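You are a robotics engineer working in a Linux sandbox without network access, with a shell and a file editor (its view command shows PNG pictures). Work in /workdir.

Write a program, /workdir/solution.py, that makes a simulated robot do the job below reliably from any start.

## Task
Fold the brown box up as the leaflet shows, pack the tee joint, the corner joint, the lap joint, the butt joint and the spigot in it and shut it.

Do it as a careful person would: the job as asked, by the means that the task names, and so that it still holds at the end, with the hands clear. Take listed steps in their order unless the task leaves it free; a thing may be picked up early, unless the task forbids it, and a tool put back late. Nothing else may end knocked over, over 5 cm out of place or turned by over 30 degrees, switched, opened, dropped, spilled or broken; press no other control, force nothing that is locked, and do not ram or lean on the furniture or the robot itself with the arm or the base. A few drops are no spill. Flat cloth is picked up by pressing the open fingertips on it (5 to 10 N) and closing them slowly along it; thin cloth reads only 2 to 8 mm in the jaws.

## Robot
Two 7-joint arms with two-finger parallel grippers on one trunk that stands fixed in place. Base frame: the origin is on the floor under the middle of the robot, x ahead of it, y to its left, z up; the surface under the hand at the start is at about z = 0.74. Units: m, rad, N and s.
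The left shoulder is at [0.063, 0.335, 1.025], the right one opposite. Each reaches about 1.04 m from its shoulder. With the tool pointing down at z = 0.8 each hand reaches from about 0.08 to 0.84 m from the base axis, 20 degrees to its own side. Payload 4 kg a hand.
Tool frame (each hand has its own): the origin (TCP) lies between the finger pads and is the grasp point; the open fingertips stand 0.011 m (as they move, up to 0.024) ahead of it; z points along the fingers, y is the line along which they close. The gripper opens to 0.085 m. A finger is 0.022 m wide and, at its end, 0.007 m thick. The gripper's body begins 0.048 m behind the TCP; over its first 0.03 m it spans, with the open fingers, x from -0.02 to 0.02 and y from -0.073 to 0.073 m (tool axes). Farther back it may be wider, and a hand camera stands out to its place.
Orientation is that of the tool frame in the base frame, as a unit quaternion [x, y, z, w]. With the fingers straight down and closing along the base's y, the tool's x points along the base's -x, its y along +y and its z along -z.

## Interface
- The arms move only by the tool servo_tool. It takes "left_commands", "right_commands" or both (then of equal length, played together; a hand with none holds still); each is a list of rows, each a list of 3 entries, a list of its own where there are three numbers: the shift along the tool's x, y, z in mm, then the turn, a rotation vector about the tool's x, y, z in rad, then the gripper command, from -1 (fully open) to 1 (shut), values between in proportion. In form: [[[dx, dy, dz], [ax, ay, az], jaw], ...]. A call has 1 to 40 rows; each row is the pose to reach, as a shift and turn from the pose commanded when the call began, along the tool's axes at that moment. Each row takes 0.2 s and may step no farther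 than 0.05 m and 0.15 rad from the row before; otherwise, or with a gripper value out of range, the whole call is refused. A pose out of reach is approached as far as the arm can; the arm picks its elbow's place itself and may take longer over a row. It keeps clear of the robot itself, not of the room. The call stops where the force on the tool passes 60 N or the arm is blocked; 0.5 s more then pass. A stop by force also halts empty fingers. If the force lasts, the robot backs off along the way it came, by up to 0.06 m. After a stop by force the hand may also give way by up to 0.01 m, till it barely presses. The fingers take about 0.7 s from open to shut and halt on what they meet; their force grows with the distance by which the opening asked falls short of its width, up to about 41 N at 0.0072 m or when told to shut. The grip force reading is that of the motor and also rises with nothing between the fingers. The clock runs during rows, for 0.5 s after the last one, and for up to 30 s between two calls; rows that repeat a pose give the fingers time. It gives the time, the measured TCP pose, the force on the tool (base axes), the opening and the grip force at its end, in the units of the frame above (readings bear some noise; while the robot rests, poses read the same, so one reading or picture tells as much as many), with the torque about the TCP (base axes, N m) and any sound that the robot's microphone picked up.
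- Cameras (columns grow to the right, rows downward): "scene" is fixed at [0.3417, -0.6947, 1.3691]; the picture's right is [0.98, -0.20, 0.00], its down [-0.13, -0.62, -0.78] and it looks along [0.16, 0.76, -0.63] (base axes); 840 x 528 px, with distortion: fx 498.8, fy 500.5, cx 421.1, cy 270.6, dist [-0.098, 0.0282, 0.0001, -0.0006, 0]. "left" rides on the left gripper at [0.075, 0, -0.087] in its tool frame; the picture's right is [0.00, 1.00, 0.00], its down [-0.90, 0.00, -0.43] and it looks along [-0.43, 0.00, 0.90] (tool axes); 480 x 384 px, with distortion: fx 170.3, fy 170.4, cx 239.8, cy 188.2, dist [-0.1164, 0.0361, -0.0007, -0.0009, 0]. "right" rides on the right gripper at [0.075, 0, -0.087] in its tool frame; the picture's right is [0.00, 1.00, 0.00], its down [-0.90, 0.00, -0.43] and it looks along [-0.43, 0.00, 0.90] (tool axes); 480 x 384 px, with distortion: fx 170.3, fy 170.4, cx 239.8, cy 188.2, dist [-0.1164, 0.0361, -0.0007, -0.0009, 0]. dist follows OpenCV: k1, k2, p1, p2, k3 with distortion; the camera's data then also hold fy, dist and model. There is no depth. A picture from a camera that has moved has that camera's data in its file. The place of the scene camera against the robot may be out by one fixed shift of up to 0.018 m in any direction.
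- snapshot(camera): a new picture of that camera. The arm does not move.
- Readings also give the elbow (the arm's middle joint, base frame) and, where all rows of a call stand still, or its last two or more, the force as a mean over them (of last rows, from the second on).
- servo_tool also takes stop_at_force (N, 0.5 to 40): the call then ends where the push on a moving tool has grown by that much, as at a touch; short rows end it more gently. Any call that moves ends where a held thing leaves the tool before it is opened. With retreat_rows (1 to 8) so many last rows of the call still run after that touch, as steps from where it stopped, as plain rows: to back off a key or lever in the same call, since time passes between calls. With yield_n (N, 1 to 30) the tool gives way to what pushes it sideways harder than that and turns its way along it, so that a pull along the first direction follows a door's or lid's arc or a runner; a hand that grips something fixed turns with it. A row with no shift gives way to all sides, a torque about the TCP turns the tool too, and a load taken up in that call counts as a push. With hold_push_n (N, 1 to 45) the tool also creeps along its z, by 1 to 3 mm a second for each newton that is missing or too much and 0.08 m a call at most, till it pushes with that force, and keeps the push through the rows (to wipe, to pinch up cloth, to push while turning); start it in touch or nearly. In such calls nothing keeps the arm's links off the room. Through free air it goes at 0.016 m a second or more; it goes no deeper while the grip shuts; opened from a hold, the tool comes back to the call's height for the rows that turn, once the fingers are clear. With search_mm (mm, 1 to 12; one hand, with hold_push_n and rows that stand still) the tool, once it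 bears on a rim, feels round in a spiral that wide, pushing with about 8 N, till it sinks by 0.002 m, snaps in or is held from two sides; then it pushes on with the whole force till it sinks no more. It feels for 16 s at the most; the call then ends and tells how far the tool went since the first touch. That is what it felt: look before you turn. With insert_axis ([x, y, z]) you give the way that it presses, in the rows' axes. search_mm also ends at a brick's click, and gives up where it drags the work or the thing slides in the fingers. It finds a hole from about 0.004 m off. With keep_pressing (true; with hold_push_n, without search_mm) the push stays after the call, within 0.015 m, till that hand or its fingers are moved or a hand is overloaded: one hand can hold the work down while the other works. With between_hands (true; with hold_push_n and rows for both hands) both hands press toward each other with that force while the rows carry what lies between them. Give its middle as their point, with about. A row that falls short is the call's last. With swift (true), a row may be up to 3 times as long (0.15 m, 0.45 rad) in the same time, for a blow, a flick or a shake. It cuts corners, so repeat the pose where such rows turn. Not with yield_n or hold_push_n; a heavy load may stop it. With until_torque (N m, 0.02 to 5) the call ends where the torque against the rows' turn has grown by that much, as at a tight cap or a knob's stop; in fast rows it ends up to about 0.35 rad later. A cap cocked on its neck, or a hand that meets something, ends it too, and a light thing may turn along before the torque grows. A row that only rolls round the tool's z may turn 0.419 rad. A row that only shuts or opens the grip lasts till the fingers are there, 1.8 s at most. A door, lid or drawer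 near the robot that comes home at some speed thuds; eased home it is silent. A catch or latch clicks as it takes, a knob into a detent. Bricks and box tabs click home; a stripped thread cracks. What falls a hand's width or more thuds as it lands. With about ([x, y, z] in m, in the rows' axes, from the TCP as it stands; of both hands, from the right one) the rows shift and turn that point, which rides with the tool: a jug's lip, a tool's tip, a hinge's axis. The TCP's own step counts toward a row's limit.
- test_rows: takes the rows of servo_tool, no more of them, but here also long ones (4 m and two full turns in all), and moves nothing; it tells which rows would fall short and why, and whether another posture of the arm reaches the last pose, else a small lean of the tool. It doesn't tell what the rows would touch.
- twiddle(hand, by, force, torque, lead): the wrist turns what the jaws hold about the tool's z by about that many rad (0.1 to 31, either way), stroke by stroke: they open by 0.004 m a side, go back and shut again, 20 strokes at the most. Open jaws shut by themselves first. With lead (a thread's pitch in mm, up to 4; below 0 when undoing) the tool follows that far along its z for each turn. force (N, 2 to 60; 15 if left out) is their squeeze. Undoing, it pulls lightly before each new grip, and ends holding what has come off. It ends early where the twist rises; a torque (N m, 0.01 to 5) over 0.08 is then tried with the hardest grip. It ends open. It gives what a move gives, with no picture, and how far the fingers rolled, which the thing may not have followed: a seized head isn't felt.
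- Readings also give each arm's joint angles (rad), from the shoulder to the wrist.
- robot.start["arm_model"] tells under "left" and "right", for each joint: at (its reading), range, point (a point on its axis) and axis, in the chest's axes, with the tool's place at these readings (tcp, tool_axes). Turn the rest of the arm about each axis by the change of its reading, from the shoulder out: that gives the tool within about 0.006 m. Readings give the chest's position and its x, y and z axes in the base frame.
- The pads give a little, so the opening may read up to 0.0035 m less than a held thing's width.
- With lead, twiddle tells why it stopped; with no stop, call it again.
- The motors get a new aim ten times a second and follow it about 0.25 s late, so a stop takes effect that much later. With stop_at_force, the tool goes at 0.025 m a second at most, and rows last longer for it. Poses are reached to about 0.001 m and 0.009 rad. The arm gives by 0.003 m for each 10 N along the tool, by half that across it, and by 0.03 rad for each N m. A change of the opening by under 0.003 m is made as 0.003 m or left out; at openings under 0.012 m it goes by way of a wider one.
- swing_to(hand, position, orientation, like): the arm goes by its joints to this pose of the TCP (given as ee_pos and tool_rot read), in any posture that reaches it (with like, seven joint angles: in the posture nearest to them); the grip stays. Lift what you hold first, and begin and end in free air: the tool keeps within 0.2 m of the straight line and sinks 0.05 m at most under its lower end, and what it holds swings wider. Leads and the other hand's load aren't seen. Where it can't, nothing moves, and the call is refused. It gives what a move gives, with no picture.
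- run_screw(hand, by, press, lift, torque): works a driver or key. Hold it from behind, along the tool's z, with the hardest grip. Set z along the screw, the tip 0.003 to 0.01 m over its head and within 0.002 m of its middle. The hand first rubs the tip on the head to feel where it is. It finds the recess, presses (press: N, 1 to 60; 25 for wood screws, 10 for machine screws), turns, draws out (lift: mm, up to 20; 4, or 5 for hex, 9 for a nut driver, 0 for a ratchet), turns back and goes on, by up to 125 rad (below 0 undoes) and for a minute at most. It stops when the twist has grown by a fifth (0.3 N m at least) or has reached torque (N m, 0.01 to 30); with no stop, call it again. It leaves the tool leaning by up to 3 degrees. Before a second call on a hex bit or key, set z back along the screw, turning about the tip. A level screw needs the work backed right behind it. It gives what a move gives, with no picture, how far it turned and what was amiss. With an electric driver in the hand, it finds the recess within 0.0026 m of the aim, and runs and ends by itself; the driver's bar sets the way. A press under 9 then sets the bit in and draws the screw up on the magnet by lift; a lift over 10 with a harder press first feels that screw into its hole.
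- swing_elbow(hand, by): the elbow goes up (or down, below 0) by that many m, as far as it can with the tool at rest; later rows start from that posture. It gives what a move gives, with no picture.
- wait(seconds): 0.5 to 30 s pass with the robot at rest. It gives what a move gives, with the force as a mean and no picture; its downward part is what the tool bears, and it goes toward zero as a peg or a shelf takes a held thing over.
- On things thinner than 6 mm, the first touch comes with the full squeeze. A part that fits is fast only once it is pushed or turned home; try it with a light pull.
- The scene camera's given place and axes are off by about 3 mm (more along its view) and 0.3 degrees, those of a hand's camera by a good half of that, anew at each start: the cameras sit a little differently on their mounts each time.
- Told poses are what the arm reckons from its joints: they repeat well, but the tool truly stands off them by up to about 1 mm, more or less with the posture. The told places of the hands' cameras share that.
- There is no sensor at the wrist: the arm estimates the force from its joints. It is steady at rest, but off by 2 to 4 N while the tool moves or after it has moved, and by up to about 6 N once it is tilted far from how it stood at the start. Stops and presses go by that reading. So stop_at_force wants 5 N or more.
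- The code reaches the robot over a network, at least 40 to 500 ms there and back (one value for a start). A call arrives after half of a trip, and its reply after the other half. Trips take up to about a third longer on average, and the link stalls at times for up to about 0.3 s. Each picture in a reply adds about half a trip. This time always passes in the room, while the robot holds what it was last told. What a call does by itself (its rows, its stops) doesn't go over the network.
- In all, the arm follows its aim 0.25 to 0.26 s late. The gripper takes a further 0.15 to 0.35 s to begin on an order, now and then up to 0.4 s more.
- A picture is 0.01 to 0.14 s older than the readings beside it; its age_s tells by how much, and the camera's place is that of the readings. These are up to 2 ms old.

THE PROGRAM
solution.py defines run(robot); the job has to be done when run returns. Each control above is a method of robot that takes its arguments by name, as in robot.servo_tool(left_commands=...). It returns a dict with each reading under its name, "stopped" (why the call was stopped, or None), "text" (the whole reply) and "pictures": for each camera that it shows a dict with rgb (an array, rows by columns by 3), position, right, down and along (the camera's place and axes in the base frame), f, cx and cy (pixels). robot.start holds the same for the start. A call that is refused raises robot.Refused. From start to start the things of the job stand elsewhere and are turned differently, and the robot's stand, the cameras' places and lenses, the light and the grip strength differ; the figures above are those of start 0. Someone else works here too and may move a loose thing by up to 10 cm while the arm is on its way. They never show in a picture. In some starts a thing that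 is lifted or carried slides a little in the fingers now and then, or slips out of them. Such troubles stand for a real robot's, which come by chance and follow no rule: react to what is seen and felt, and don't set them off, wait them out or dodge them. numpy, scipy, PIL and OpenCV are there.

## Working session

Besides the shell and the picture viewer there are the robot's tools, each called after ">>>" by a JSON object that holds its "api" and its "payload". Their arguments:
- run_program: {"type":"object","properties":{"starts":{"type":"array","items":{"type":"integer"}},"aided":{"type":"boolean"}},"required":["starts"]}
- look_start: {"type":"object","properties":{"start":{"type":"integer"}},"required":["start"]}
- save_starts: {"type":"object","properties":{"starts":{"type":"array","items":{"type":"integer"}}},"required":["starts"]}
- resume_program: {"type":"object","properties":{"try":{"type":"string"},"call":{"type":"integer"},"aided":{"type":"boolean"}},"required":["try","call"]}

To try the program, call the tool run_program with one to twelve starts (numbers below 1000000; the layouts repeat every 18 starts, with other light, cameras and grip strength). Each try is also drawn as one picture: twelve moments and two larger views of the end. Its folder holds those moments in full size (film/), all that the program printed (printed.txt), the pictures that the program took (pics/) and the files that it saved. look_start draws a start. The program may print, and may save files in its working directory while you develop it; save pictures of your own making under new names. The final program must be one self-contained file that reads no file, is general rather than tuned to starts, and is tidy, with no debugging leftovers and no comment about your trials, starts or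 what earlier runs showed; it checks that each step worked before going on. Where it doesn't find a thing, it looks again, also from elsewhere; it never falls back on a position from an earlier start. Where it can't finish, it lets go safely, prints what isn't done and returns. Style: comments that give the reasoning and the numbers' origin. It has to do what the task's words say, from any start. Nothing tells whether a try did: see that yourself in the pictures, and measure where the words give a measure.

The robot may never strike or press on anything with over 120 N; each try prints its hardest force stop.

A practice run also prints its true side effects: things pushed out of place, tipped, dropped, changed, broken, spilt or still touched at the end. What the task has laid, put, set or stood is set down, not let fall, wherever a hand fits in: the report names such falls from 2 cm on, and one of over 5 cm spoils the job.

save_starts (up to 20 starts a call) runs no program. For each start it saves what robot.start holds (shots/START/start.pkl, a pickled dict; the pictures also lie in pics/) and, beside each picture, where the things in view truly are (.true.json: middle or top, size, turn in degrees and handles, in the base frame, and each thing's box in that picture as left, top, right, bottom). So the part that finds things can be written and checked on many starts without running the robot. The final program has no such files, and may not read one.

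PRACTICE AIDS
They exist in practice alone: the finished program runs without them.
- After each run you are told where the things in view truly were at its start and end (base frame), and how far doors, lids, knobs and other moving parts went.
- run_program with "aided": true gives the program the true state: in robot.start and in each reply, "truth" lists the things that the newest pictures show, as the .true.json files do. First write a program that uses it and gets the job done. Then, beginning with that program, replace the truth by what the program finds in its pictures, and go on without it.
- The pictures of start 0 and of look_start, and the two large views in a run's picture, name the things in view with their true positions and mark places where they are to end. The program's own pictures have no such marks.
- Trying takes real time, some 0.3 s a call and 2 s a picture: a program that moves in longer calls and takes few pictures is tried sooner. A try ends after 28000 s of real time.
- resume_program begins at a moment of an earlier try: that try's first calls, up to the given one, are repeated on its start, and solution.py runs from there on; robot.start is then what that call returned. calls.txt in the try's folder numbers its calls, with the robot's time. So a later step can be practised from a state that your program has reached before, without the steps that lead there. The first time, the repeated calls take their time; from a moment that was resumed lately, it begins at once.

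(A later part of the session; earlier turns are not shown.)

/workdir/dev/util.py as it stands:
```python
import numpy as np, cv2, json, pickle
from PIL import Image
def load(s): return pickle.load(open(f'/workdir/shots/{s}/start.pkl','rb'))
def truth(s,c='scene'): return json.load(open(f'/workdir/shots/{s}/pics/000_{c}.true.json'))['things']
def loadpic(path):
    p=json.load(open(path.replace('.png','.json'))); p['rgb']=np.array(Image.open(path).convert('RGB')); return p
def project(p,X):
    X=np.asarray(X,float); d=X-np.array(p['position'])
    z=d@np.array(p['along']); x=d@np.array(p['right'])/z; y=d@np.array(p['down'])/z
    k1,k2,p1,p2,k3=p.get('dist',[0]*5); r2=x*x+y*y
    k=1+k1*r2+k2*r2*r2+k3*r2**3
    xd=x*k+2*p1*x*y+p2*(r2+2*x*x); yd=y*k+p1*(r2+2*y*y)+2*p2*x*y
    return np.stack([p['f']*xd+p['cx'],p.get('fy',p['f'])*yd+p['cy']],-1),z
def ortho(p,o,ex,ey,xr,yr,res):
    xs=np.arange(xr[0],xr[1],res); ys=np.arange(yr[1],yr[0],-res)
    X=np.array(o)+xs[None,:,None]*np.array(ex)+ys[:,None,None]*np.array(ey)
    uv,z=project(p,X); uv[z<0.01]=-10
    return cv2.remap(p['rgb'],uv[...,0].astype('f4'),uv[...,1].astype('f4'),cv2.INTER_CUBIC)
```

```bash
cd /workdir; cat src/d_folding.py
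```

```text
# --------------------------------------------------------------------------------------
# Turning and sliding the box
# --------------------------------------------------------------------------------------

def work_places(bench):
    """Where the box stands for folding the tray, for creasing the lid's flaps, and for the rest.

    The hands work best 450 mm from the robot, and at the lid they are nearer their limit, so
    the box then comes closer and toward the right arm. What a finger presses on must be over
    the table, and the lid's end (292 mm) and the finger behind it must clear the leaflet.
    """
    tray = min(max(450, bench.edge + 132), bench.leaflet - 305)
    flaps = min(max(390, bench.edge + 25), bench.leaflet - 335)
    rest = max(390, bench.edge + 50)
    return [Frame(x, y, bench.arms.table, 0) for x, y in ((tray, 0), (flaps, -60), (rest, -60))]


def between(start, end, stride):
    """Frames from start to end, `stride` mm or a quarter as many degrees apart."""
    shift, angle = end.origin - start.origin, end.heading - start.heading
    count = int(max(np.linalg.norm(shift), 4 * abs(angle)) / stride) + 1
    return [Frame(*(start.origin + shift * k / count), start.heading + angle * k / count) for k in range(count + 1)]


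def turning_plan(bench):
    """The moves that bring the flat blank to the tray's place.

    The blank is too flat to grip, so two shut hands clamp it by opposite edges, across or
    along it. Both lines pass through its middle, 60 mm up the box's y. The line between the
    hands can slant only so far before one runs out of reach, so a long turn takes up to
    three moves. A move is the line's angle to the box's x, half its length, and the middle's frames.
    """
    middle, moves = Frame(*bench.box.world((0, 60, 0)), wrap(bench.box.heading)), []
    while len(moves) < 4 and (middle.heading or not moves):
        options = []
        for angle, span, limit in ((0, HALF_X + WALL, 60), (90, HALF_Y + WALL + INNER + 60, 38)):
            slant = wrap(middle.heading - angle, 180)
            short, line = slant - middle.heading, Frame(*middle.origin, slant)
            awkward = sum(not in_reach(hand, line.world((s * (span + 20), 0, 0))) for hand, s in SIDE.items())
            heading = float(np.clip(short, -limit, limit)) - short
            options.append((abs(slant) > limit + 12, awkward, abs(heading), heading, -short, span))
        *_, heading, angle, span = min(options)
        x = min(max(450, bench.edge + 180), bench.leaflet - 270)      # the blank sweeps 245 mm round
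        end = Frame(x, 0, bench.arms.table, heading) if heading else work_places(bench)[0].shifted(0, 60)
        moves.append((angle, span, between(middle, end, 12)))
        middle = end
    return moves


def clamp_and_turn(bench):
    arms = bench.arms
    angle, span, frames = turning_plan(bench)[0]
    lines = [frame.shifted(0, 0, -angle) for frame in frames]

    def at(line, hand, out, z=0.3):
        return line.pose(hand, (SIDE[hand] * (span + out), 0, z), -90, touch=(-SIDE[hand] * 11, 0))

    arms.travel({hand: at(lines[0], hand, 9, 30) for hand in SIDE})
    # 4 mm too far make 6 N: enough to drag the blank, too little to buckle it.
    arms.go({hand: [at(lines[0], hand, 9), at(lines[0], hand, -4)] for hand in SIDE}, step=6)
    arms.go({hand: [at(line, hand, -4) for line in lines] for hand in SIDE})
    arms.go({hand: [at(lines[-1], hand, 0), at(lines[-1], hand, 7, 2)] for hand in SIDE})


def stands_at(box, place, within=10):
    return np.linalg.norm(box.origin - place.origin) < within and abs(wrap(box.heading - place.heading)) < 3


def slide(bench, place):
    """Pinch the locked front wall and slide the box by it."""
    def pinch(box, z, gap):
        return with_gap(box.pose('left', (0, -68.4, z), gap=10), gap)

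    arms, box = bench.arms, bench.box
    arms.travel({'left': pinch(box, 80, 30), 'right': place.pose('right', (200, 0, 190), gap=85)}, 200)
    arms.go({'left': [pinch(box, 20, 30)]}, step=20)
    arms.go({'left': [pinch(box, 20, 0)] * 5})
    check_pinch(arms, 'left', 6, 14)
    arms.go({'left': [pinch(frame, 20, 0) for frame in between(box, place, 10)]})
    bench.box = place
    arms.go({'left': [pinch(place, 20, 30)] * 5})


def check_pinch(arms, hand, least, most):
    if not least < arms.width(hand) < most:
        raise Hitch(f'the {hand} hand reads {arms.width(hand):.0f} mm, not {least} to {most}')


# --------------------------------------------------------------------------------------
# Folding
# --------------------------------------------------------------------------------------

def holding(box, hand, at, lean=18):
    """A shut hand that touches the flat card at `at`, leaning out of the other's way."""
    return box.pose(hand, (*at, CARD), 90, (SIDE[hand] * lean, 0), 0, (SIDE[hand] * 11, 0))


def holding_base(box):
    """The knuckles bulge 63 mm out along the closing line. Turned this way, they let the front wall by."""
    return box.pose('left', (-32, 20, CARD), 0, (-15, 10), 0, (-7, 11))


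def hold_down(arms, hand, pose, depth):
    arms.travel({hand: moved(pose, z=8)}, 80)
    arms.go({hand: [pose, arms.pressing(hand, pose, depth)]}, step=6)


class Crease:
    """Folds a flat panel over its hinge with the pad of the outer finger of a half-open hand."""

    GAP = 40

    def __init__(self, bench, hand, name, hinge, depth):
        self.bench, self.arms, self.hand, self.name = bench, bench.arms, hand, name
        self.hinge, self.across, self.depth = np.array(hinge), np.array(PANELS[name][2]), depth
        self.radius = depth - 8.5       # where the fingertip bears on the panel

    def at(self, x, z):
        """The fingertip x from the hinge and z over the table, leaning a little outward."""
        return self.bench.box.pose(self.hand, (*(self.hinge + self.across * x), z), 0 if self.across[0] else 90,
                                   self.across * 8, self.GAP, self.across * self.GAP / 2)

    def arc(self, angle, extra=0):
        r, half = self.radius + extra, CARD / 2
        return self.at(r * cosd(angle) + half * sind(angle), half + r * sind(angle) - half * cosd(angle))

    def lift(self, hold, lean=18, squeeze=15, press=18):
        """Get the fingertip under the panel's edge while the other hand holds the card down.

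        No finger fits under flat card. But pressed against the edge (`squeeze` mm give
        about 20 N), the pad takes it up by friction; the edge then stays up by a finger's thickness.
        """
        arms, hand, other, depth = self.arms, self.hand, OTHER[self.hand], self.depth
        held, rise = holding(self.bench.box, other, hold, lean), 0.56 * depth
        brace = self.bench.box.axes[:2, :2] @ self.across * 4       # against the squeeze
        arms.travel({other: moved(held, z=8), hand: self.at(depth + 8, 8)})
        edge = [self.at(depth + 7, 3), self.at(depth + 6, -1.5), self.at(depth - squeeze, -1.5)]
        arms.go({other: [held, moved(arms.pressing(other, held, press), *brace)], hand: edge}, step=6)
        if np.linalg.norm(arms.miss(hand)[:2]) > 4:     # else an earlier try has left the panel raised
            arms.go({hand: [self.at(math.sqrt(depth ** 2 - z ** 2) - squeeze, z) for z in np.arange(0.5, rise + 1, 2.4)]})
            if np.linalg.norm(arms.miss(hand)[:2]) < 4:
                raise Hitch(f'the finger has slipped off the {self.name}')
            arms.go({hand: [self.at(depth - 8, rise - 4), self.at(depth + 2, rise - 8), self.at(depth + 3, 1.5)]})

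    def bend(self, top):
        under = [self.at(self.depth - 4, 1.5), self.at(self.radius, 1.5)]
        self.arms.go({self.hand: under + [self.arc(a) for a in (*range(7, 50, 7), *range(60, top, 13), top)]})

    def release(self, top, dwell):
        """Let the crease set, then follow the panel back so that it does not snap."""
        self.arms.wait(dwell)
        clear = 0.4 * top
        self.arms.go({self.hand: [self.arc(a, 1) for a in np.arange(top - 20, clear + 10, -20)]
                      + [self.arc(clear, 3), self.arc(clear, 32)]})


def fold_side(bench, hand):
    s = SIDE[hand]
    crease = Crease(bench, hand, hand + ' side', (s * HALF_X, 0), WALL)
    crease.lift((-s * 50, 0))
    crease.bend(162)
    crease.release(162, 12)


def fold_ears(bench, hand):
    """Sweep each ear of a standing side round to the inside, nearly flat against the side."""
    arms, box, s = bench.arms, bench.box, SIDE[hand]
    hold_down(arms, OTHER[hand], holding(box, OTHER[hand], (-s * 40, 0)), 13)
    for end in (-1, 1):
        def at(x, y, z=9):
            return box.pose(hand, (s * x, end * y, z))

        arms.travel({hand: at(148, 110)}, 80)
        arms.go({hand: [at(*point) for point in ((120, 111), (100, 112), (82, 111), (68, 104), (57, 90), (52, 72),
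                                                 (54, 54), (62, 40), (73, 32), (84, 29), (84, 29))]}, step=20)
        arms.go({hand: [at(70, 32), at(55, 38, 30), at(50, 40, 70)]})


def square_sides(bench):
    """Bending the ears has pushed the sides out a little: push them back just past upright."""
    def at(hand, x):
        return bench.box.pose(hand, (SIDE[hand] * x, 0, 25), touch=(-SIDE[hand] * 11, 0))

    bench.arms.travel({hand: at(hand, 125) for hand in SIDE}, 80)
    bench.arms.go({hand: [at(hand, x) for x in (110, 101, 101, 112)] for hand in SIDE}, step=8)


def start_front(bench):
    """Crease the inner wall, pinch it, and raise the front wall by it, so that both stay half up."""
    arms, box, top = bench.arms, bench.box, HALF_Y + WALL

    def closing(z, gap):        # the outer finger stays on the upright inner wall
        return box.pose('right', (22, -top - CARD / 2, z), gap=gap, touch=(0, -gap / 2))

    def pinch(front, slope, gap=0, out=28):
        at = (22, -HALF_Y - WALL * cosd(front) - out * cosd(slope), CARD / 2 + WALL * sind(front) + out * sind(slope))
        return with_gap(box.pose('right', at, 90, (0, slope - 90), gap or CARD), gap)

    crease = Crease(bench, 'right', 'inner', (22, -top), INNER - 0.6)
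    crease.lift((-15, -top - 1), lean=28, squeeze=14, press=19)
    hold_down(arms, 'left', holding_base(box), 17)
    crease.bend(125)
    arms.go({'right': [crease.arc(90)]})
    arms.go({'right': [closing(38, 34), closing(34, 26), closing(32, 18), closing(30, 10), closing(30, 6)]
             + [pinch(0, 90)] * 3})
    check_pinch(arms, 'right', 1.5, 8)
    arms.go({'right': [pinch(85 * k / 14, 90 + 2 * k) for k in range(1, 15)]})
    arms.go({'right': [pinch(60, 118), pinch(42, 115)] + [pinch(42, 115, 40)] * 3 + [pinch(42, 115, 40, 70)]})


def lock_front(bench):
    """Stand the front wall up, roll the inner wall over the ears, and click its tabs into the base."""
    arms, box, clicks = bench.arms, bench.box, bench.arms.clicks

    def finger(y, z):
        return box.pose('right', (52, y, z), 90, (6, 0))

    def astride(gap, y=-73.5, z=20):        # y is that of the outer finger's pad
        return box.pose('left', (-56, y, z), gap=gap, touch=(0, -gap / 2))

    hold_down(arms, 'left', holding_base(box), 17)
    arms.travel({'right': finger(-165, 5)}, 130)
    arms.go({'right': [finger(*point) for point in ((-128, 5), (-112, 22), (-95, 34), (-84, 40))]}, step=10)
    # Once its crease has relaxed, a finger on the level inner wall keeps the front wall up
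    # without pushing the box along, and the left hand is free.
    arms.wait(8)
    arms.go({'right': [finger(*point) for point in ((-84, 50), (-80, 59), (-70, 63), (-58, 61), (-44, 55))]}, step=10)
    if arms.miss('right')[2] > 6:
        raise Hitch('the inner wall has not rolled over')
    arms.go({'left': [arms.above('left', holding_base(box), 100), astride(85, -89, 80), astride(85, -89),
                      astride(85, -80), astride(85)]}, step=25)
    if np.linalg.norm(arms.miss('left')) > 5:
        raise Hitch('the left hand has not got astride the walls')
    arms.go({'right': [finger(*point) for point in ((-37, 48), (-35, 40), (-37, 35), (-40, 29), (-42, 25))]}, step=6)
    arms.go({'left': [astride(gap) for gap in (70, 55, 44, 36, 36)]}, step=8)
    # The narrow rim between the walls is the stiffest fold: it takes about 46 N from above.
    arms.go({'right': [finger(-33, 30), finger(-33, 66), finger(-71, 66), finger(-71, 58), finger(-71, 42)]}, step=10)
    arms.go({'left': [astride(gap) for gap in (30, 24, 18, 14, 14)]}, step=8)
    squeezed = box.pose('left', (-56, -68.4, 20), gap=10)
    for _ in range(6):
        arms.go({'left': [with_gap(squeezed, 0)] * 5})
        check_pinch(arms, 'left', 6, 16)
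        caught = arms.clicks >= clicks + 2      # then this round only seats the tabs
        for _ in range(2):
            more = np.clip((52 - arms.force('right')[2]) / arms.STIFFNESS, -2, 12)
            arms.go({'right': [moved(arms.aim['right'], z=-more)] * 2}, step=3)
        # The squeeze has brought the tabs over their slots, but its friction holds them up.
        arms.go({'left': [with_gap(squeezed, 6)] * 7 + [with_gap(squeezed, 15)] * 5})
        if caught:
            bench.folds.update(front=90, rim=90, inner=90)
            break
    arms.go({'right': [arms.pose('right'), moved(arms.pose('right'), z=50)]}, step=15)
    arms.go({'left': [with_gap(squeezed, 30)] * 4})


def crease_flap(bench):
    """The tuck flap gets only half its fold now: a hand has to bear on it to shut the lid."""
    crease = Crease(bench, 'right', 'flap', (25, HALF_Y + WALL + LID), FLAP)
    crease.lift((-30, 195), lean=22, squeeze=16, press=20)
    crease.bend(115)
    crease.release(115, 0)


def crease_wing(bench, hand):
    """The wings must stand a few degrees past upright to go down inside the sides."""
    s = SIDE[hand]
    crease = Crease(bench, hand, hand + ' wing', (s * LID_X, 200), WING + 0.5)
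    crease.lift((-s * 45, 200), squeeze=14)
    crease.bend(158)
    bench.arms.go({hand: [moved(crease.arc(158), z=-3)]})
    crease.release(158, 8)


def steadying(box, back, gap):
    """The left hand on the front wall, `back` from its grip, leaning far out of the lid's way."""
    at = (-66 - back * sind(42), -68.4, 36 + back * cosd(42))
    return with_gap(box.pose('left', at, 90, (-42, 0), gap or 10), gap)


def steady_box(bench):
    arms, box = bench.arms, bench.box
    arms.travel({'left': steadying(box, 70, 26)}, 200)
    arms.go({'left': [steadying(box, 0, 26)]}, step=25)
    arms.go({'left': [steadying(box, 0, 0)] * 5 + [moved(steadying(box, 0, 0), z=-3)]})
    check_pinch(arms, 'left', 6, 14)


def raise_back(bench):
    """Swing the lid up by its right wing. The back wall rises with it, and then rests half up."""
    arms, box = bench.arms, bench.box

    def on_wing(angle, trail, gap, depth=-17):
        """The hand stays in the wing's plane. It trails the lid's swing, turning in its light pinch."""
        wing = turn(x=angle) @ turn(y=-5)
        up = wing @ [0, sind(trail), cosd(trail)]
        at = np.array([LID_X, *lid_point(angle, 0, 63)]) + wing @ [0, 0, 25] + depth * up
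        lean = up[:2] * math.degrees(math.acos(up[2])) / math.hypot(*up[:2])
        x, y, _ = turn(-lean[1], lean[0]).T @ wing[:, 0]
        return with_gap(box.pose('right', at, -180 - math.degrees(math.atan2(y, x)), lean, max(gap, CARD)), gap)

    start = max(bench.folds.get('back', 0), 0)
    steady_box(bench)
    arms.travel({'right': on_wing(start, 20 + start / 3, 30, 35)}, 130)
    arms.go({'right': [on_wing(start, 20 + start / 3, gap) for gap in (30, 8, 8, 8, 1.5, 1.5, 1.5)]}, step=25)
    check_pinch(arms, 'right', 1.8, 8)
    arms.go({'right': [on_wing(a, 20 + a / 3, 1.5) for a in np.arange(93, start, -3)[::-1]]})
    arms.wait(10)
    arms.go({'right': [on_wing(a, 50, 1.5) for a in range(87, 50, -4)] + [on_wing(51, 50, 30)] * 3
             + [on_wing(51, 50, 30, 35)]}, step=25)
    arms.go({'left': [steadying(box, 0, 20)] * 4 + [steadying(box, 70, 20)]}, step=25)


def shut_lid(bench):
    """The right hand pushes the lid up and over; the left tucks the flap in and presses the lid home."""
    arms, box, rest = bench.arms, bench.box, bench.folds['flap']

    def behind_lid(back, lean, overlap=30, off=0):      # the finger's side bears on the lid's far edge
        y, z = lid_point(back, 0, LID + 1.5, 1.5) - overlap * np.array([sind(lean), cosd(lean)])
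        return box.pose('right', (50, y + off, z), 0, (0, lean), touch=(0, -11))

    def on_lid(back, lid, along, lean):
        return box.pose('right', (50, *lid_point(back, lid, along, 1.5)), 0, lean, touch=(0, -11))

    def behind_box(y, z=42):
        return box.pose('right', (-15, y, z), 0, (5, 25), touch=(0, -11))

    def on_flap(lid, flap, push=0, sink=0, clear=0, gap=62):
        """The near fingertip is on the flap, 23 mm from its hinge, the far one `clear` of the lid."""
        slope = 90 + lid + flap
        y, z = lid_point(90, lid, LID) + turn(z=slope)[:2, :2] @ [23, -CARD / 2]
        tilt = math.degrees(math.asin((23 * sind(flap) + CARD / 2 * (1 - cosd(flap)) + clear) / gap)) - (90 - lid)
        return box.pose('left', (-20, y + push, z - sink), 90, (-8, -tilt), gap, (0, -gap / 2))

    def pressing_lid(lid, y, z=55, sink=3, gap=62):
        """The near fingertip slides out over the front wall as the far one bears on the lid."""
        far = TOP + (HALF_Y - y - gap) * math.tan(math.radians(90 - lid)) - sink
        return box.pose('left', (-20, y, z), 90, (-8, -math.degrees(math.asin((far - z) / gap))), gap, (0, -gap / 2))

    steady_box(bench)
    start = bench.folds['back'] - 4
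    arms.travel({'right': behind_lid(start, 4, 25, 14)}, 240)
    arms.go({'right': [behind_lid(a, np.clip(a - 40, 4, 25)) for a in np.arange(start, 66, 4)]
             + [on_lid(a, 0, 104, (0, 25)) for a in range(70, 91, 5)]
             + [on_lid(91, a, 104 + a / 8, (0.45 * a, 25 - a / 2.5)) for a in range(4, 49, 4)]})
    arms.go({'left': [steadying(box, 0, 16)] * 3 + [steadying(box, 70, 16), box.pose('left', (-150, -50, 160), 90, (-20, -8), 62),
                                                    on_flap(48, rest, 0, -14, 12)]}, step=30)
    arms.go({'left': [on_flap(48 + 4 * k, rest + (62 - rest) * k / 4, 0, min(k, 1), 12 - 2.75 * k) for k in range(5)]}, step=8)
    # Bending the flap pushes the box away, so the right hand now backs it.
    arms.go({'right': [moved(on_lid(91, 48, 80, (20, 20)), z=15), behind_box(95, 100), behind_box(90), behind_box(73)]}, step=25)
    arms.go({'left': [on_flap(64 + k, 62 + 8 * k, 1.2 * k, 2) for k in range(1, 6) for _ in range(2)],
             'right': [behind_box(73 - 1.2 * k) for k in range(1, 6) for _ in range(2)]})
    arms.go({'left': [on_flap(a, 103, 6, 2) for a in range(70, 79)]})
    arms.go({'left': [pressing_lid(81, -57, 54), pressing_lid(83, -61), pressing_lid(85, -66), pressing_lid(86, -71),
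                      pressing_lid(87, -77), pressing_lid(88, -85), pressing_lid(89, -95, sink=5),
                      pressing_lid(90, -100, sink=8)]}, step=5)
    arms.wait(10)       # the hinge of the lid has to set
    arms.go({'right': [behind_box(85), behind_box(100, 200)]}, step=10)
    arms.go({'left': [pressing_lid(90, -100, 65, -10), pressing_lid(90, -100, 150, -95)]}, step=10)
```

```bash
cd /workdir; cat src/e_job.py; cat dev/build.py; cat dev/ed.py; ls dev
```

```text
# --------------------------------------------------------------------------------------
# Handling the samples
# --------------------------------------------------------------------------------------

# In the task's order: the length of the seam, the size across it, and the place in the box.
# The places leave room for the fingers, and for the wings and the flap that come down inside.
SAMPLES = {
    'tee joint': (40, 40, (-46, -25)),
    'corner joint': (40, 32, (46, -27)),
    'lap joint': (40, 48, (-46, 30)),
    'butt joint': (32, 50, (46, 29)),
    'spigot': (38, 38, (0, 4)),
}
LOW = 32        # carrying height over the table: the samples are up to 20 mm high


def approach(bench, hand, pose):
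    """Bring one hand to a pose, over the open lid, with the other out of the way."""
    other = OTHER[hand]
    aside = Frame(450, -SIDE[other] * 300, bench.arms.table, 0).pose(other, (0, 0, 240), gap=85)
    bench.arms.travel({hand: pose, other: aside}, 210 if bench.folds else 110)


def inspect(bench, spot):
    """Measure the sample at a spot with the camera right above it, 75 mm beside the TCP."""
    hand = hand_for(spot)
    frame = Frame(*spot[:2], bench.arms.table, bearing(hand, spot) + SIDE[hand] * 90)
    approach(bench, hand, frame.pose(hand, (0, -75, 60), 0, gap=85))
    bench.arms.wait(0.5)
    return next(iter(Patch(bench.picture(hand), frame, 60).samples()), None)


class Grip:
    """A sample in one hand. The fingers close along its seam, on two flat sawn faces."""

    def __init__(self, bench, sample):
        self.bench, self.arms, self.hand = bench, bench.arms, hand_for(sample.frame.origin)
        # The spigot's plate is thin, so it is taken by its tube. Outlines come out 2 mm too large.
        self.width, self.height = (20, 7) if sample.tube else (sample.width - 2, 2)
        easy = bearing(self.hand, sample.frame.origin) + SIDE[self.hand] * 60       # mid-range for the wrist
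        self.frame = Frame(*sample.frame.origin, easy + wrap(sample.frame.heading - easy, 90 if sample.tube else 180))

    def pose(self, frame, z, gap=0):
        """The hand's pose with the sample's underside z over `frame`."""
        return with_gap(frame.pose(self.hand, (0, 0, z + self.height), 0, gap=self.width), gap)

    def take(self, play=20):
        arms, hand, frame, wide = self.arms, self.hand, self.frame, self.width + play
        arms.go({hand: [self.pose(frame, 55, wide)] * 2 + [self.pose(frame, 24, wide)]}, step=25)
        if arms.go({hand: [self.pose(frame, 2, wide)]}, touch=12):
            raise Hitch('a finger has come down on something')
        arms.go({hand: [self.pose(frame, 0, wide), self.pose(frame, 0)]})
        check_pinch(arms, hand, round(self.width - 7), round(self.width + 7))

    def put(self, way, place):
        """Carry the sample along a way, and lower it by feel: it may have slid down in the fingers."""
        arms, hand, over = self.arms, self.hand, self.pose(place, 24)
        arms.go({hand: [*way, over]}, carrying=hand)
        arms.go({hand: [self.pose(place, -1)]}, touch=8, carrying=hand)
        loose = with_gap(arms.aim[hand], arms.width(hand) + 8)
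        arms.go({hand: [loose] * 4 + [moved(loose, z=25), moved(loose, z=70)]}, step=25)


def come_over(bench, sample):
    """The grip for a sample, once two looks agree: somebody may move it while the hand is on its way."""
    for _ in range(3):
        grip = Grip(bench, sample)
        approach(bench, grip.hand, grip.pose(grip.frame, 55, 85))
        seen = next(iter(Patch(bench.picture(grip.hand), grip.frame, 55).samples()), None)
        if seen is None:
            break
        if (np.linalg.norm(seen.frame.origin - sample.frame.origin) < 5 and abs(seen.width - sample.width) < 5
                and (sample.tube or abs(wrap(seen.frame.heading - sample.frame.heading, 180)) < 8)):
            return grip
        sample = Sample(seen.frame, seen.width, seen.length, sample.tube)
    raise Hitch('the sample is no longer where it was')


def clear_room(bench):
    """Move the samples that lie where the blank will sweep or the fingers will work."""
    plan = bench.plan
    frames = [middle.shifted(0, -60) for *_, middles in turning_plan(bench) for middle in middles[::2]]
    room = plan.grown(sum(np.int32(plan.footprint(box, {})) for box in (*frames, *work_places(bench))), 50)
    x, y, missed = plan.points[..., 0], plan.points[..., 1], False
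    for k, spot in enumerate(plan.spots):
        if not room[tuple(plan.cells(spot)[::-1])] and hand_for(spot) == own_hand(spot):
            continue
        sample = inspect(bench, spot)
        if sample is None:
            missed = True
            continue
        grip = come_over(bench, sample)
        reach = np.hypot(*from_shoulder(grip.hand, (0, 0))[:, None, None] + [x, y])
        good = ~plan.grown(room, 20) & ~plan.grown(~plan.free, 50) & (y * SIDE[grip.hand] < 0) & (abs(reach - 470) < 170)
        for other in plan.spots[:k] + plan.spots[k + 1:]:
            good &= np.hypot(x - other[0], y - other[1]) > 95
        if not good.any():
            raise Unfinished('there is no room to put a sample aside')
        way = np.where(good, np.hypot(x - spot[0], y - spot[1]), np.inf)
        place = Frame(*plan.points.reshape(-1, 3)[way.argmin(), :2], plan.z, grip.frame.heading)
        grip.take()
        grip.put([grip.pose(grip.frame, LOW), grip.pose(place, LOW)], place)
        plan.spots[k] = place.origin[:2]
    if missed:
        raise Hitch('a sample is no longer where it was')


class Packing:
    """Puts the samples into the open box and keeps track of what is in it."""

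    HALF = 105      # of the picture of the box's floor

    def __init__(self, bench):
        self.bench, self.packed = bench, []
        self.contents = np.zeros((2 * self.HALF + 1,) * 2, np.uint8)

    def floor(self):
        return Frame(*self.bench.box.world((0, 0, CARD)), self.bench.box.heading)

    def place(self, name, hand):
        """The camera rides toward the robot, clear of the lid; for the spigot the fingers need the lane in the middle."""
        return self.floor().shifted(*SAMPLES[name][2], SIDE[hand] * (90 if name == 'spigot' else 180))

    def newcomer(self, hand):
        """The patch of the box's floor that shows what has not been there before."""
        approach(self.bench, hand, self.floor().pose(hand, (0, 70, 90), -180, gap=85))
        self.bench.arms.wait(0.5)
        return Patch(self.bench.picture(hand), self.floor(), self.HALF, self.contents)

    def carry_in(self, name, grip):
        """Carry a sample low to the box's side, lift it just over the wall and set it in its place."""
        box, place = self.bench.box, self.place(name, grip.hand)
        start = box.local(grip.frame.origin)
        beside = math.copysign(165, start[0])
        way = [grip.pose(grip.frame, LOW)]
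        if abs(start[0]) < 165:
            way.append(grip.pose(Frame(*box.shifted(beside, start[1]).origin, grip.frame.heading), LOW))
        gate = Frame(*box.shifted(beside, min(SAMPLES[name][2][1], 0)).origin, place.heading)
        grip.put([*way, grip.pose(gate, LOW), grip.pose(gate, TOP + 11), grip.pose(place, TOP + 11 - CARD)], place)

    def set_right(self, name, sample):
        """Take up a sample that has fallen into the box, if the fingers have room, and set it in its place."""
        for turned, width in ((0, sample.width), (90, sample.length)):
            grip = Grip(self.bench, Sample(sample.frame.shifted(0, 0, turned), width, None, name == 'spigot'))
            # Level with the top of the walls, the knuckles stand 23 mm farther out than the pads.
            knuckles = grip.frame.world([(x * (grip.width / 2 + 29), y * 15, 0) for x in (-1, 1) for y in (-1, 1)])
            if (abs(self.floor().local(knuckles)[:, :2]) < (HALF_X, HALF_Y - 6)).all():
                place = self.place(name, grip.hand)
                approach(self.bench, grip.hand, grip.pose(grip.frame, 55, grip.width + 12))
                grip.take(12)
                return grip.put([grip.pose(grip.frame, 26), grip.pose(Frame(*grip.frame.origin, place.heading), 26)], place)

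    def pack_one(self, name, sample):
        grip = come_over(self.bench, sample)
        grip.take()
        went_well = attempt(self.bench, f'packing the {name}', lambda: self.carry_in(name, grip))
        patch = self.newcomer(grip.hand)
        if patch.samples() and not went_well:
            attempt(self.bench, f'setting the {name} right', lambda: self.set_right(name, patch.samples()[0]))
            patch = self.newcomer(grip.hand)
        if not patch.samples():
            raise Hitch(f'the {name} is not in the box')
        self.contents |= patch.steel
        self.packed.append(name)

    def pack_rest(self):
        """Tell the loose samples apart by their sizes, and pack them in the task's order."""
        names = [name for name in SAMPLES if name not in self.packed]
        loose = [sample for sample in (inspect(self.bench, spot) for spot in self.bench.plan.spots) if sample]
        unlike = [[abs(s.width - 2 - SAMPLES[name][0]) + abs(s.length - 1 - SAMPLES[name][1])
                   + 10 * (s.tube != (name == 'spigot')) for s in loose] for name in names]
        for row, column in zip(*linear_sum_assignment(unlike)):
            self.pack_one(names[row], loose[column])


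# --------------------------------------------------------------------------------------
# The job
# --------------------------------------------------------------------------------------

def attempt(bench, what, act):
    """Tell whether `act` has gone without a hitch. After one, the hands let go."""
    try:
        act()
        return True
    except Hitch as hitch:
        print(f'While {what}: {hitch}')
        bench.arms.let_go()
        return False


def make_room(bench):
    """What is still left after some rounds is no sample, or hardly in the way."""
    for _ in range(4):
        bench.survey()
        if attempt(bench, 'making room', lambda: clear_room(bench)):
            return


def ensure(bench, what, act, done, hinges=(), y=40, tries=4):
    """Act and look until `done` holds. A hitch may mean that a sample has been put in the way."""
    for _ in range(tries):
        went_well = attempt(bench, what, act)
        bench.look(*hinges, y=y)
        if done():
            return
        if not went_well:
            make_room(bench)
    raise Unfinished(f'{what} has not worked')


def place_blank(bench):
    bench.arms.go_home()
    make_room(bench)
    bench.look(y=60)

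    def turn_once():
        clamp_and_turn(bench)
        bench.box = turning_plan(bench)[0][2][-1].shifted(0, -60)

    ensure(bench, 'turning the blank', turn_once, lambda: stands_at(bench.box, work_places(bench)[0]), y=60, tries=7)


def fold_sides(bench):
    for hand in SIDE:
        side = hand + ' side'
        ensure(bench, f'folding the {side}', lambda: fold_side(bench, hand), lambda: bench.folds[side] > 80, [side])


def fold_all_ears(bench):
    for hand in ('left', 'right'):
        ears = [f'{hand} {end} ear' for end in ('front', 'back')]
        ensure(bench, f'folding the {hand} ears', lambda: fold_ears(bench, hand),
               lambda: min(bench.folds[ear] for ear in ears) > 50, ears, y=0)
        bench.folds.update(dict.fromkeys(ears, 90))
    square_sides(bench)
    bench.folds.update({hand + ' side': 92 for hand in SIDE})
    bench.look()


def fold_front(bench):
    ensure(bench, 'raising the front wall', lambda: start_front(bench), lambda: bench.folds['front'] > 20,
           ['front', 'inner'], y=-60)


def latch(bench):
    """Unless its tabs hold it, the front wall springs back to under 60 degrees."""
    bench.folds['inner'] = 60
    ensure(bench, 'locking the front wall', lambda: lock_front(bench), lambda: bench.folds['front'] > 75, ['front'], y=0)
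    bench.folds.update(front=90, rim=90, inner=90)


def move_box(bench, place):
    ensure(bench, 'sliding the box', lambda: slide(bench, place), lambda: stands_at(bench.box, place, 15), y=100)


def crease_lid(bench):
    move_box(bench, work_places(bench)[1])
    ensure(bench, 'creasing the tuck flap', lambda: crease_flap(bench), lambda: bench.folds['flap'] > 35, ['flap'], y=170)
    for hand in SIDE:
        wing = hand + ' wing'
        ensure(bench, f'creasing the {wing}', lambda: crease_wing(bench, hand), lambda: bench.folds[wing] > 85, [wing], y=150)


def fold_back(bench):
    place = work_places(bench)[2]
    if not stands_at(bench.box, place, 15):
        move_box(bench, place)
    ensure(bench, 'raising the back wall', lambda: raise_back(bench), lambda: bench.folds['back'] > 30, ['back'], y=60)


def pack_all(bench):
    packing = Packing(bench)
    for _ in range(8):
        bench.survey()
        attempt(bench, 'packing', packing.pack_rest)
        if len(packing.packed) == len(SAMPLES):
            return bench.look('back', y=60)
    raise Unfinished('packing the ' + ', the '.join(name for name in SAMPLES if name not in packing.packed))


def shut(bench):
    def act():
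        shut_lid(bench)
        bench.folds.update({'back': 88, 'flap': 88})

    ensure(bench, 'shutting the lid', act, lambda: bench.folds['lid'] > 84, ['lid'], y=0, tries=1)


STEPS = (place_blank, fold_sides, fold_all_ears, fold_front, latch, crease_lid, fold_back, pack_all, shut)


def run(robot):
    bench = Bench(robot)
    try:
        for step in STEPS:
            step(bench)
    except (Unfinished, Hitch, robot.Refused) as trouble:
        print(f'Not done: {trouble}')
        bench.arms.let_go()
"""build.py [final] | [from=RUN:step] [last=step] [todo=a,b] [cheat=1] [extra=file]"""
import sys,glob,base64,pickle,zlib
o=dict(a.split('=',1) if '=' in a else (a,1) for a in sys.argv[1:])
s=''.join(open(f).read() for f in sorted(glob.glob('/workdir/src/*.py')))
if 'final' not in o:
    state=first=None
    if 'from' in o:
        run,first=o['from'].split(':'); d=glob.glob('/workdir/runs/%s*'%run)[0]
        raw=open('%s/state_%s.z'%(d,first),'rb').read(); state=base64.b64encode(raw).decode()
        print('resume',d.split('/')[-1],'call',pickle.loads(zlib.decompress(raw))['n'])
    s+=open('/workdir/dev/tail.py').read()
    if 'extra' in o: s+=open('/workdir/dev/'+o['extra']).read()
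    s+='\nSRC=%r\nTRACE=%r; CAMS=%r'%([l if 'def ' in l else '' for l in s.split('\n')],o['trace'].split(',') if 'trace' in o else None,o.get('cams','right').split(','))
    s+='\nCHEAT=%r; FIRST=%r; LAST=%r; TODO=%r\nSTATE=%r\n'%(bool(o.get('cheat')),o.get('first',first),o.get('last'),o['todo'].split(',') if 'todo' in o else None,state)
open('/workdir/solution.py','w').write(s); compile(s,'solution.py','exec')
def sub(f, a, b, n=1):
    s=open(f).read(); assert s.count(a)>=1, (f,a); assert n==0 or s.count(a)==n,(f,a,s.count(a)); open(f,'w').write(s.replace(a,b))
def span(f, a, b, new):
    s=open(f).read(); i=s.index(a); j=s.index(b,i+1) if b else len(s); open(f,'w').write(s[:i]+new+s[j:])
G,V,M,F,J=['/workdir/src/'+x+'.py' for x in ('a_geometry','b_vision','c_motion','d_folding','e_job')]
T='/workdir/dev/tail.py'
build.py
e1.py
e10.py
e11.py
e12.py
e13.py
e14.py
e15.py
e16.py
e17.py
e18.py
e19.py
e2.py
e20.py
e21.py
e22.py
e23.py
e24.py
e25.py
e26.py
e27.py
e28.py
e29.py
e3.py
e4.py
e5.py
e6.py
e7.py
e8.py
e9.py
ed.py
handview.py
lib0.py
lib1.py
lib2.py
mock.py
mont.py
orthoall.py
poses.json
t1.py
t2.py
t3.py
t4.py
t5.py
t6.py
t7.py
t8.py
t9.py
tail.py
tv.py
util.py
```

```bash
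cd /workdir; cat dev/tail.py; ls runs | tail -8; python3 dev/build.py; python3 dev/mock.py | tail -5
```

```text
# ------------------------------------------------------------------ development only
import pickle, zlib, base64, json, time, traceback
np.set_printoptions(suppress=True, precision=1, linewidth=200)
_print = print
def print(*a, **k):
    with open('log.txt', 'a') as f: _print(*a, file=f)
    if str(a[0]).startswith(('While', 'Not done', 'The ', '  STOP', '  REACH')): _print(*a)
class Proxy:
    def __init__(s, robot, n=0): s.r, s.n, s.T, s.start, s.Refused, s.t = robot, n, {}, robot.start, robot.Refused, 0
    def __getattr__(s, name):
        def call(**kw):
            out = getattr(s.r, name)(**kw); s.n += 1; s.t = out.get('time_s', s.t)
            for t in out.get('truth', []) if name == 'snapshot' else ():
                o = s.T.get(t['name'])
                if o and not t['name'].startswith('brown') and 'centre' in t and np.linalg.norm(np.subtract(t['centre'], o['centre'])) > 0.004:
                    print('  moved %d-%d' % (o['n'], s.n), t['name'][:6], np.round(np.array(o['centre'][:2]) * 1000), np.round(np.array(t['centre']) * 1000), t.get('tilt') or '')
            if name == 'snapshot': s.T.update({t['name']: dict(t, n=s.n) for t in out.get('truth', [])})
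            if out.get('stopped') and 'stop_at_force' not in kw: print('  STOP', s.n, out['stopped'][:150])
            if out.get('heard'): print('  HEARD', s.n, out['heard'])
            for k in out:
                if 'out of reach' in k: print('  REACH', s.n, k[:30], out[k])
            return out
        return call
NAMES = {'front': 'front wall', 'back': 'back wall', 'rim': 'wall top', 'inner': 'inner wall', 'flap': 'lid flap', 'left wing': 'left lid wing', 'right wing': 'right lid wing'}
LOG = []
def true_state(R, since):
    b = R.T.get('brown box')
    folds = {k: R.T['brown box ' + NAMES.get(k, k)]['now'] for k in PANELS if 'brown box ' + NAMES.get(k, k) in R.T}
    return b and b['n'] > since and [b['centre'][0] * 1000, b['centre'][1] * 1000, wrap(b['yaw'] + 90), b.get('tilt')], folds
def short(folds): return ' '.join('%s=%.0f' % (''.join(w[0] for w in k.split()) if ' ' in k else k, v) for k, v in folds.items() if abs(v) > 1.5)
_measure = Bench.measure
def measure(self, pictures, hinges):
    R = self.robot; t = time.process_time(); out = _measure(self, pictures, hinges); box, folds = out[:2]
    tb, tf = true_state(R, R.n - 2)
    print('look %d t=%.0f' % (R.n, R.t), box.origin[:2], '%.1f' % box.heading, ' '.join('%s=%.0f' % (k, folds[k]) for k in hinges), 'n', *out[2:],
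          *(('| err', box.origin[:2] - tb[:2], '%.1f' % wrap(box.heading - tb[2]), 'tilt' if tb[3] else '', short(tf)) if tb else ()))
    LOG.append(dict(n=R.n, box=[*self.box.origin, self.box.heading], folds=dict(self.folds), hinges=list(hinges), true_box=tb, true_folds=tf,
                    cams={h: [c.table, c.card, list(c.mount)] for h, c in self.cameras.items()}))
    json.dump(LOG, open('looks.json', 'w'), default=float)
    if CHEAT and tb:
        if np.linalg.norm(box.origin[:2] - tb[:2]) > 3 or abs(wrap(box.heading - tb[2])) > 1.3: box = Frame(tb[0], tb[1], box.origin[2], tb[2]); print('  CHEAT')
        return (box, {**folds, **{k: tf[k] for k in hinges if k in tf}}, 999, *[0] * len(out[3:]))
    return out
Bench.measure = measure
_correct = Arms.correct_aims
def correct(self):
    for h in SIDE:
        d = self.pose(h) - self.aim[h]
        if np.abs(d).max() > 1.5: print('  aim off', h, d)
    _correct(self)
Arms.correct_aims = correct
_survey = Bench.survey
def survey(self, **k):
    _survey(self, **k); print('survey %d' % self.robot.n, self.box.origin, '%.1f' % self.box.heading, 'edge', self.edge, 'leaflet', self.leaflet, *[np.round(s) for s in self.plan.spots])
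Bench.survey = survey
def tell(bench, h, tag='', cam=None):
    a = bench.arms; A = bench.box.axes; R = bench.robot
    if cam: n = R.n; R.snapshot(camera=cam); tb, tf = true_state(R, n)
    print('  ', R.n, tag, h[0], 'miss', a.miss(h) @ A, 'F', a.force(h) @ A, 'w %.1f' % a.width(h), *((tb, short(tf)) if cam else ()))
_go = Arms.go
BENCH = []
def go(self, ways, *a, **k):
    try: return _go(self, ways, *a, **k)
    finally:
        st = traceback.extract_stack(); f = st[-2]
        if TRACE and f.name in TRACE:
            R = self.robot; n = R.n; A = BENCH[0].box.axes
            for c in CAMS: R.snapshot(camera=c)
            tb, tf = true_state(R, n); tf = {k: v for k, v in tf.items() if R.T['brown box ' + NAMES.get(k, k)]['n'] > n and not (' ' in k and 'wing' not in k and 86 < v < 94)}
            print(' %d %s:%d' % (n, f.name, f.lineno - [x for x in range(f.lineno, 0, -1) if ('def ' + f.name + '(') in SRC[x - 1]][0]),
                  *['%s m%s F%s w%.1f' % (h[0], np.round(self.miss(h) @ A).astype(int), np.round(self.force(h) @ A).astype(int), self.width(h)) for h in SIDE], tb and np.round(tb[:3]).astype(int), 'tilt' if tb and tb[3] else '', short(tf))
Arms.go = go
def save(bench, name):
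    p = bench.plan; a = bench.arms
    state = dict(n=bench.robot.n, aim=a.aim, table=a.table, clicks=a.clicks, limits=(bench.edge, bench.leaflet), box=[*bench.box.origin, bench.box.heading], folds=bench.folds,
                 cams={h: c.__dict__ for h, c in bench.cameras.items()}, plan={k: v for k, v in p.__dict__.items() if k != 'points'})
    open('state_%s.z' % name, 'wb').write(zlib.compress(pickle.dumps(state)))
def restore(bench, s):
    a = bench.arms; a.aim, a.table, a.clicks = s['aim'], s['table'], s['clicks']; bench.box, bench.folds = Frame(*s['box']), s['folds']
    for h, c in s['cams'].items(): bench.cameras[h].__dict__.update(c)
    p = bench.plan = Plan.__new__(Plan); p.__dict__.update(s['plan'])
    p.points = np.stack([*np.meshgrid(p.XS, p.YS, indexing='ij'), np.full((len(p.XS), len(p.YS)), p.z + 6)], -1)
    bench.edge, bench.leaflet = s.get('limits') or (p.edge, p.leaflet)
    bench.robot.n = s['n']
    if 'left_ee_pos' not in a.reply: a.wait(0.5)
def run(robot):
    if TRACE: globals()['ensure'].__defaults__ = ((), 40, 1); globals()['make_room'] = lambda b: None
    t0 = time.time(); bench = Bench(Proxy(robot)); names = [s.__name__ for s in STEPS]; BENCH.append(bench)
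    if STATE: restore(bench, pickle.loads(zlib.decompress(base64.b64decode(STATE))))
    try:
        for name in (TODO or names[names.index(FIRST) if FIRST else 0:names.index(LAST) + 1 if LAST else None]):
            if bench.box: save(bench, name)
            print('==', name, bench.robot.n, 'real %.0f' % (time.time() - t0)); globals()[name](bench)
        save(bench, 'end')
    except (Unfinished, Hitch, robot.Refused) as trouble:
        print('Not done:', trouble, traceback.format_exc()[-600:] if isinstance(trouble, robot.Refused) else ''); bench.arms.let_go()
    except Exception: print('Not done: BUG', traceback.format_exc()[-900:])
    print('real %.0f' % (time.time() - t0))
056_start117
056_start122
057_start117
058_start117
059_start117
060_start117
061_start115
062_start122
13 edge 188 far 704 moves 0 parked 2 t 388 141 {('lift', 'close'): 78}
14 edge 332 far 777 moves 0 parked 1 t 390 138 {('lift', 'close'): 77, ('hold_down', 'close'): 82}
15 edge 219 far 718 moves 0 parked 2 t 384 141 {('lift', 'close'): 78}
16 edge 335 far 774 moves 0 parked 2 t 405 146 {('lift', 'close'): 77, ('hold_down', 'close'): 82}
17 edge 333 far 856 moves 0 parked 0 t 348 125 {('lift', 'close'): 77, ('hold_down', 'close'): 82}Traceback (most recent call last):
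  File "<string>", line 1336, in latch
  File "<string>", line 1296, in ensure
Unfinished: locking the front wall has not worked
Traceback (most recent call last):
  File "<string>", line 1336, in latch
  File "<string>", line 1296, in ensure
Unfinished: locking the front wall has not worked
Traceback (most recent call last):
  File "<string>", line 1336, in latch
  File "<string>", line 1296, in ensure
Unfinished: locking the front wall has not worked
Traceback (most recent call last):
  File "<string>", line 1336, in latch
  File "<string>", line 1296, in ensure
Unfinished: locking the front wall has not worked
Traceback (most recent call last):
  File "<string>", line 1336, in latch
  File "<string>", line 1296, in ensure
Unfinished: locking the front wall has not worked
Traceback (most recent call last):
  File "<string>", line 1336, in latch
  File "<string>", line 1296, in ensure
Unfinished: locking the front wall has not worked
Traceback (most recent call last):
  File "<string>", line 1336, in latch
  File "<string>", line 1296, in ensure
Unfinished: locking the front wall has not worked
Traceback (most recent call last):
  File "<string>", line 1336, in latch
  File "<string>", line 1296, in ensure
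Unfinished: locking the front wall has not worked
Traceback (most recent call last):
  File "<string>", line 1336, in latch
  File "<string>", line 1296, in ensure
Unfinished: locking the front wall has not worked
Traceback (most recent call last):
  File "<string>", line 1336, in latch
  File "<string>", line 1296, in ensure
Unfinished: locking the front wall has not worked
Traceback (most recent call last):
  File "<string>", line 1336, in latch
  File "<string>", line 1296, in ensure
Unfinished: locking the front wall has not worked
Traceback (most recent call last):
  File "<string>", line 1336, in latch
  File "<string>", line 1296, in ensure
Unfinished: locking the front wall has not worked
Traceback (most recent call last):
  File "<string>", line 1336, in latch
  File "<string>", line 1296, in ensure
Unfinished: locking the front wall has not worked
Traceback (most recent call last):
  File "<string>", line 1336, in latch
  File "<string>", line 1296, in ensure
Unfinished: locking the front wall has not worked
Traceback (most recent call last):
  File "<string>", line 1336, in latch
  File "<string>", line 1296, in ensure
Unfinished: locking the front wall has not worked
Traceback (most recent call last):
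  File "<string>", line 1336, in latch
  File "<string>", line 1296, in ensure
Unfinished: locking the front wall has not worked
Traceback (most recent call last):
  File "<string>", line 1336, in latch
  File "<string>", line 1296, in ensure
Unfinished: locking the front wall has not worked
Traceback (most recent call last):
  File "<string>", line 1336, in latch
  File "<string>", line 1296, in ensure
Unfinished: locking the front wall has not worked
```

```bash
cd /workdir; grep -n "look\b\|def \|front" dev/mock.py | head -40
```

```text
9:    def __init__(s):
11:    def reply(s,**k):
15:    def swing_to(s,hand,position,orientation,like): s.P[hand]=np.array(position)*1000,Rotation.from_quat(orientation).as_matrix(); return s.reply()
16:    def wait(s,seconds): s.rows+=seconds*5; return s.reply()
17:    def servo_tool(s,stop_at_force=None,**k):
48:    def survey(self,**k):
54:    Bench.measure=lambda s,p,h:(s.box,{**s.folds,**{k:{'back':44,'flap':53,'front':37}.get(k,92) for k in h}},999,0)
56:        def __init__(s,p,frame,half,known=None): s.f=frame; s.steel=0
57:        def samples(s,*a): return [Sample(Frame(*s.f.origin,hash(int(s.f.origin[0]))*37%360),42,42,False)]
```

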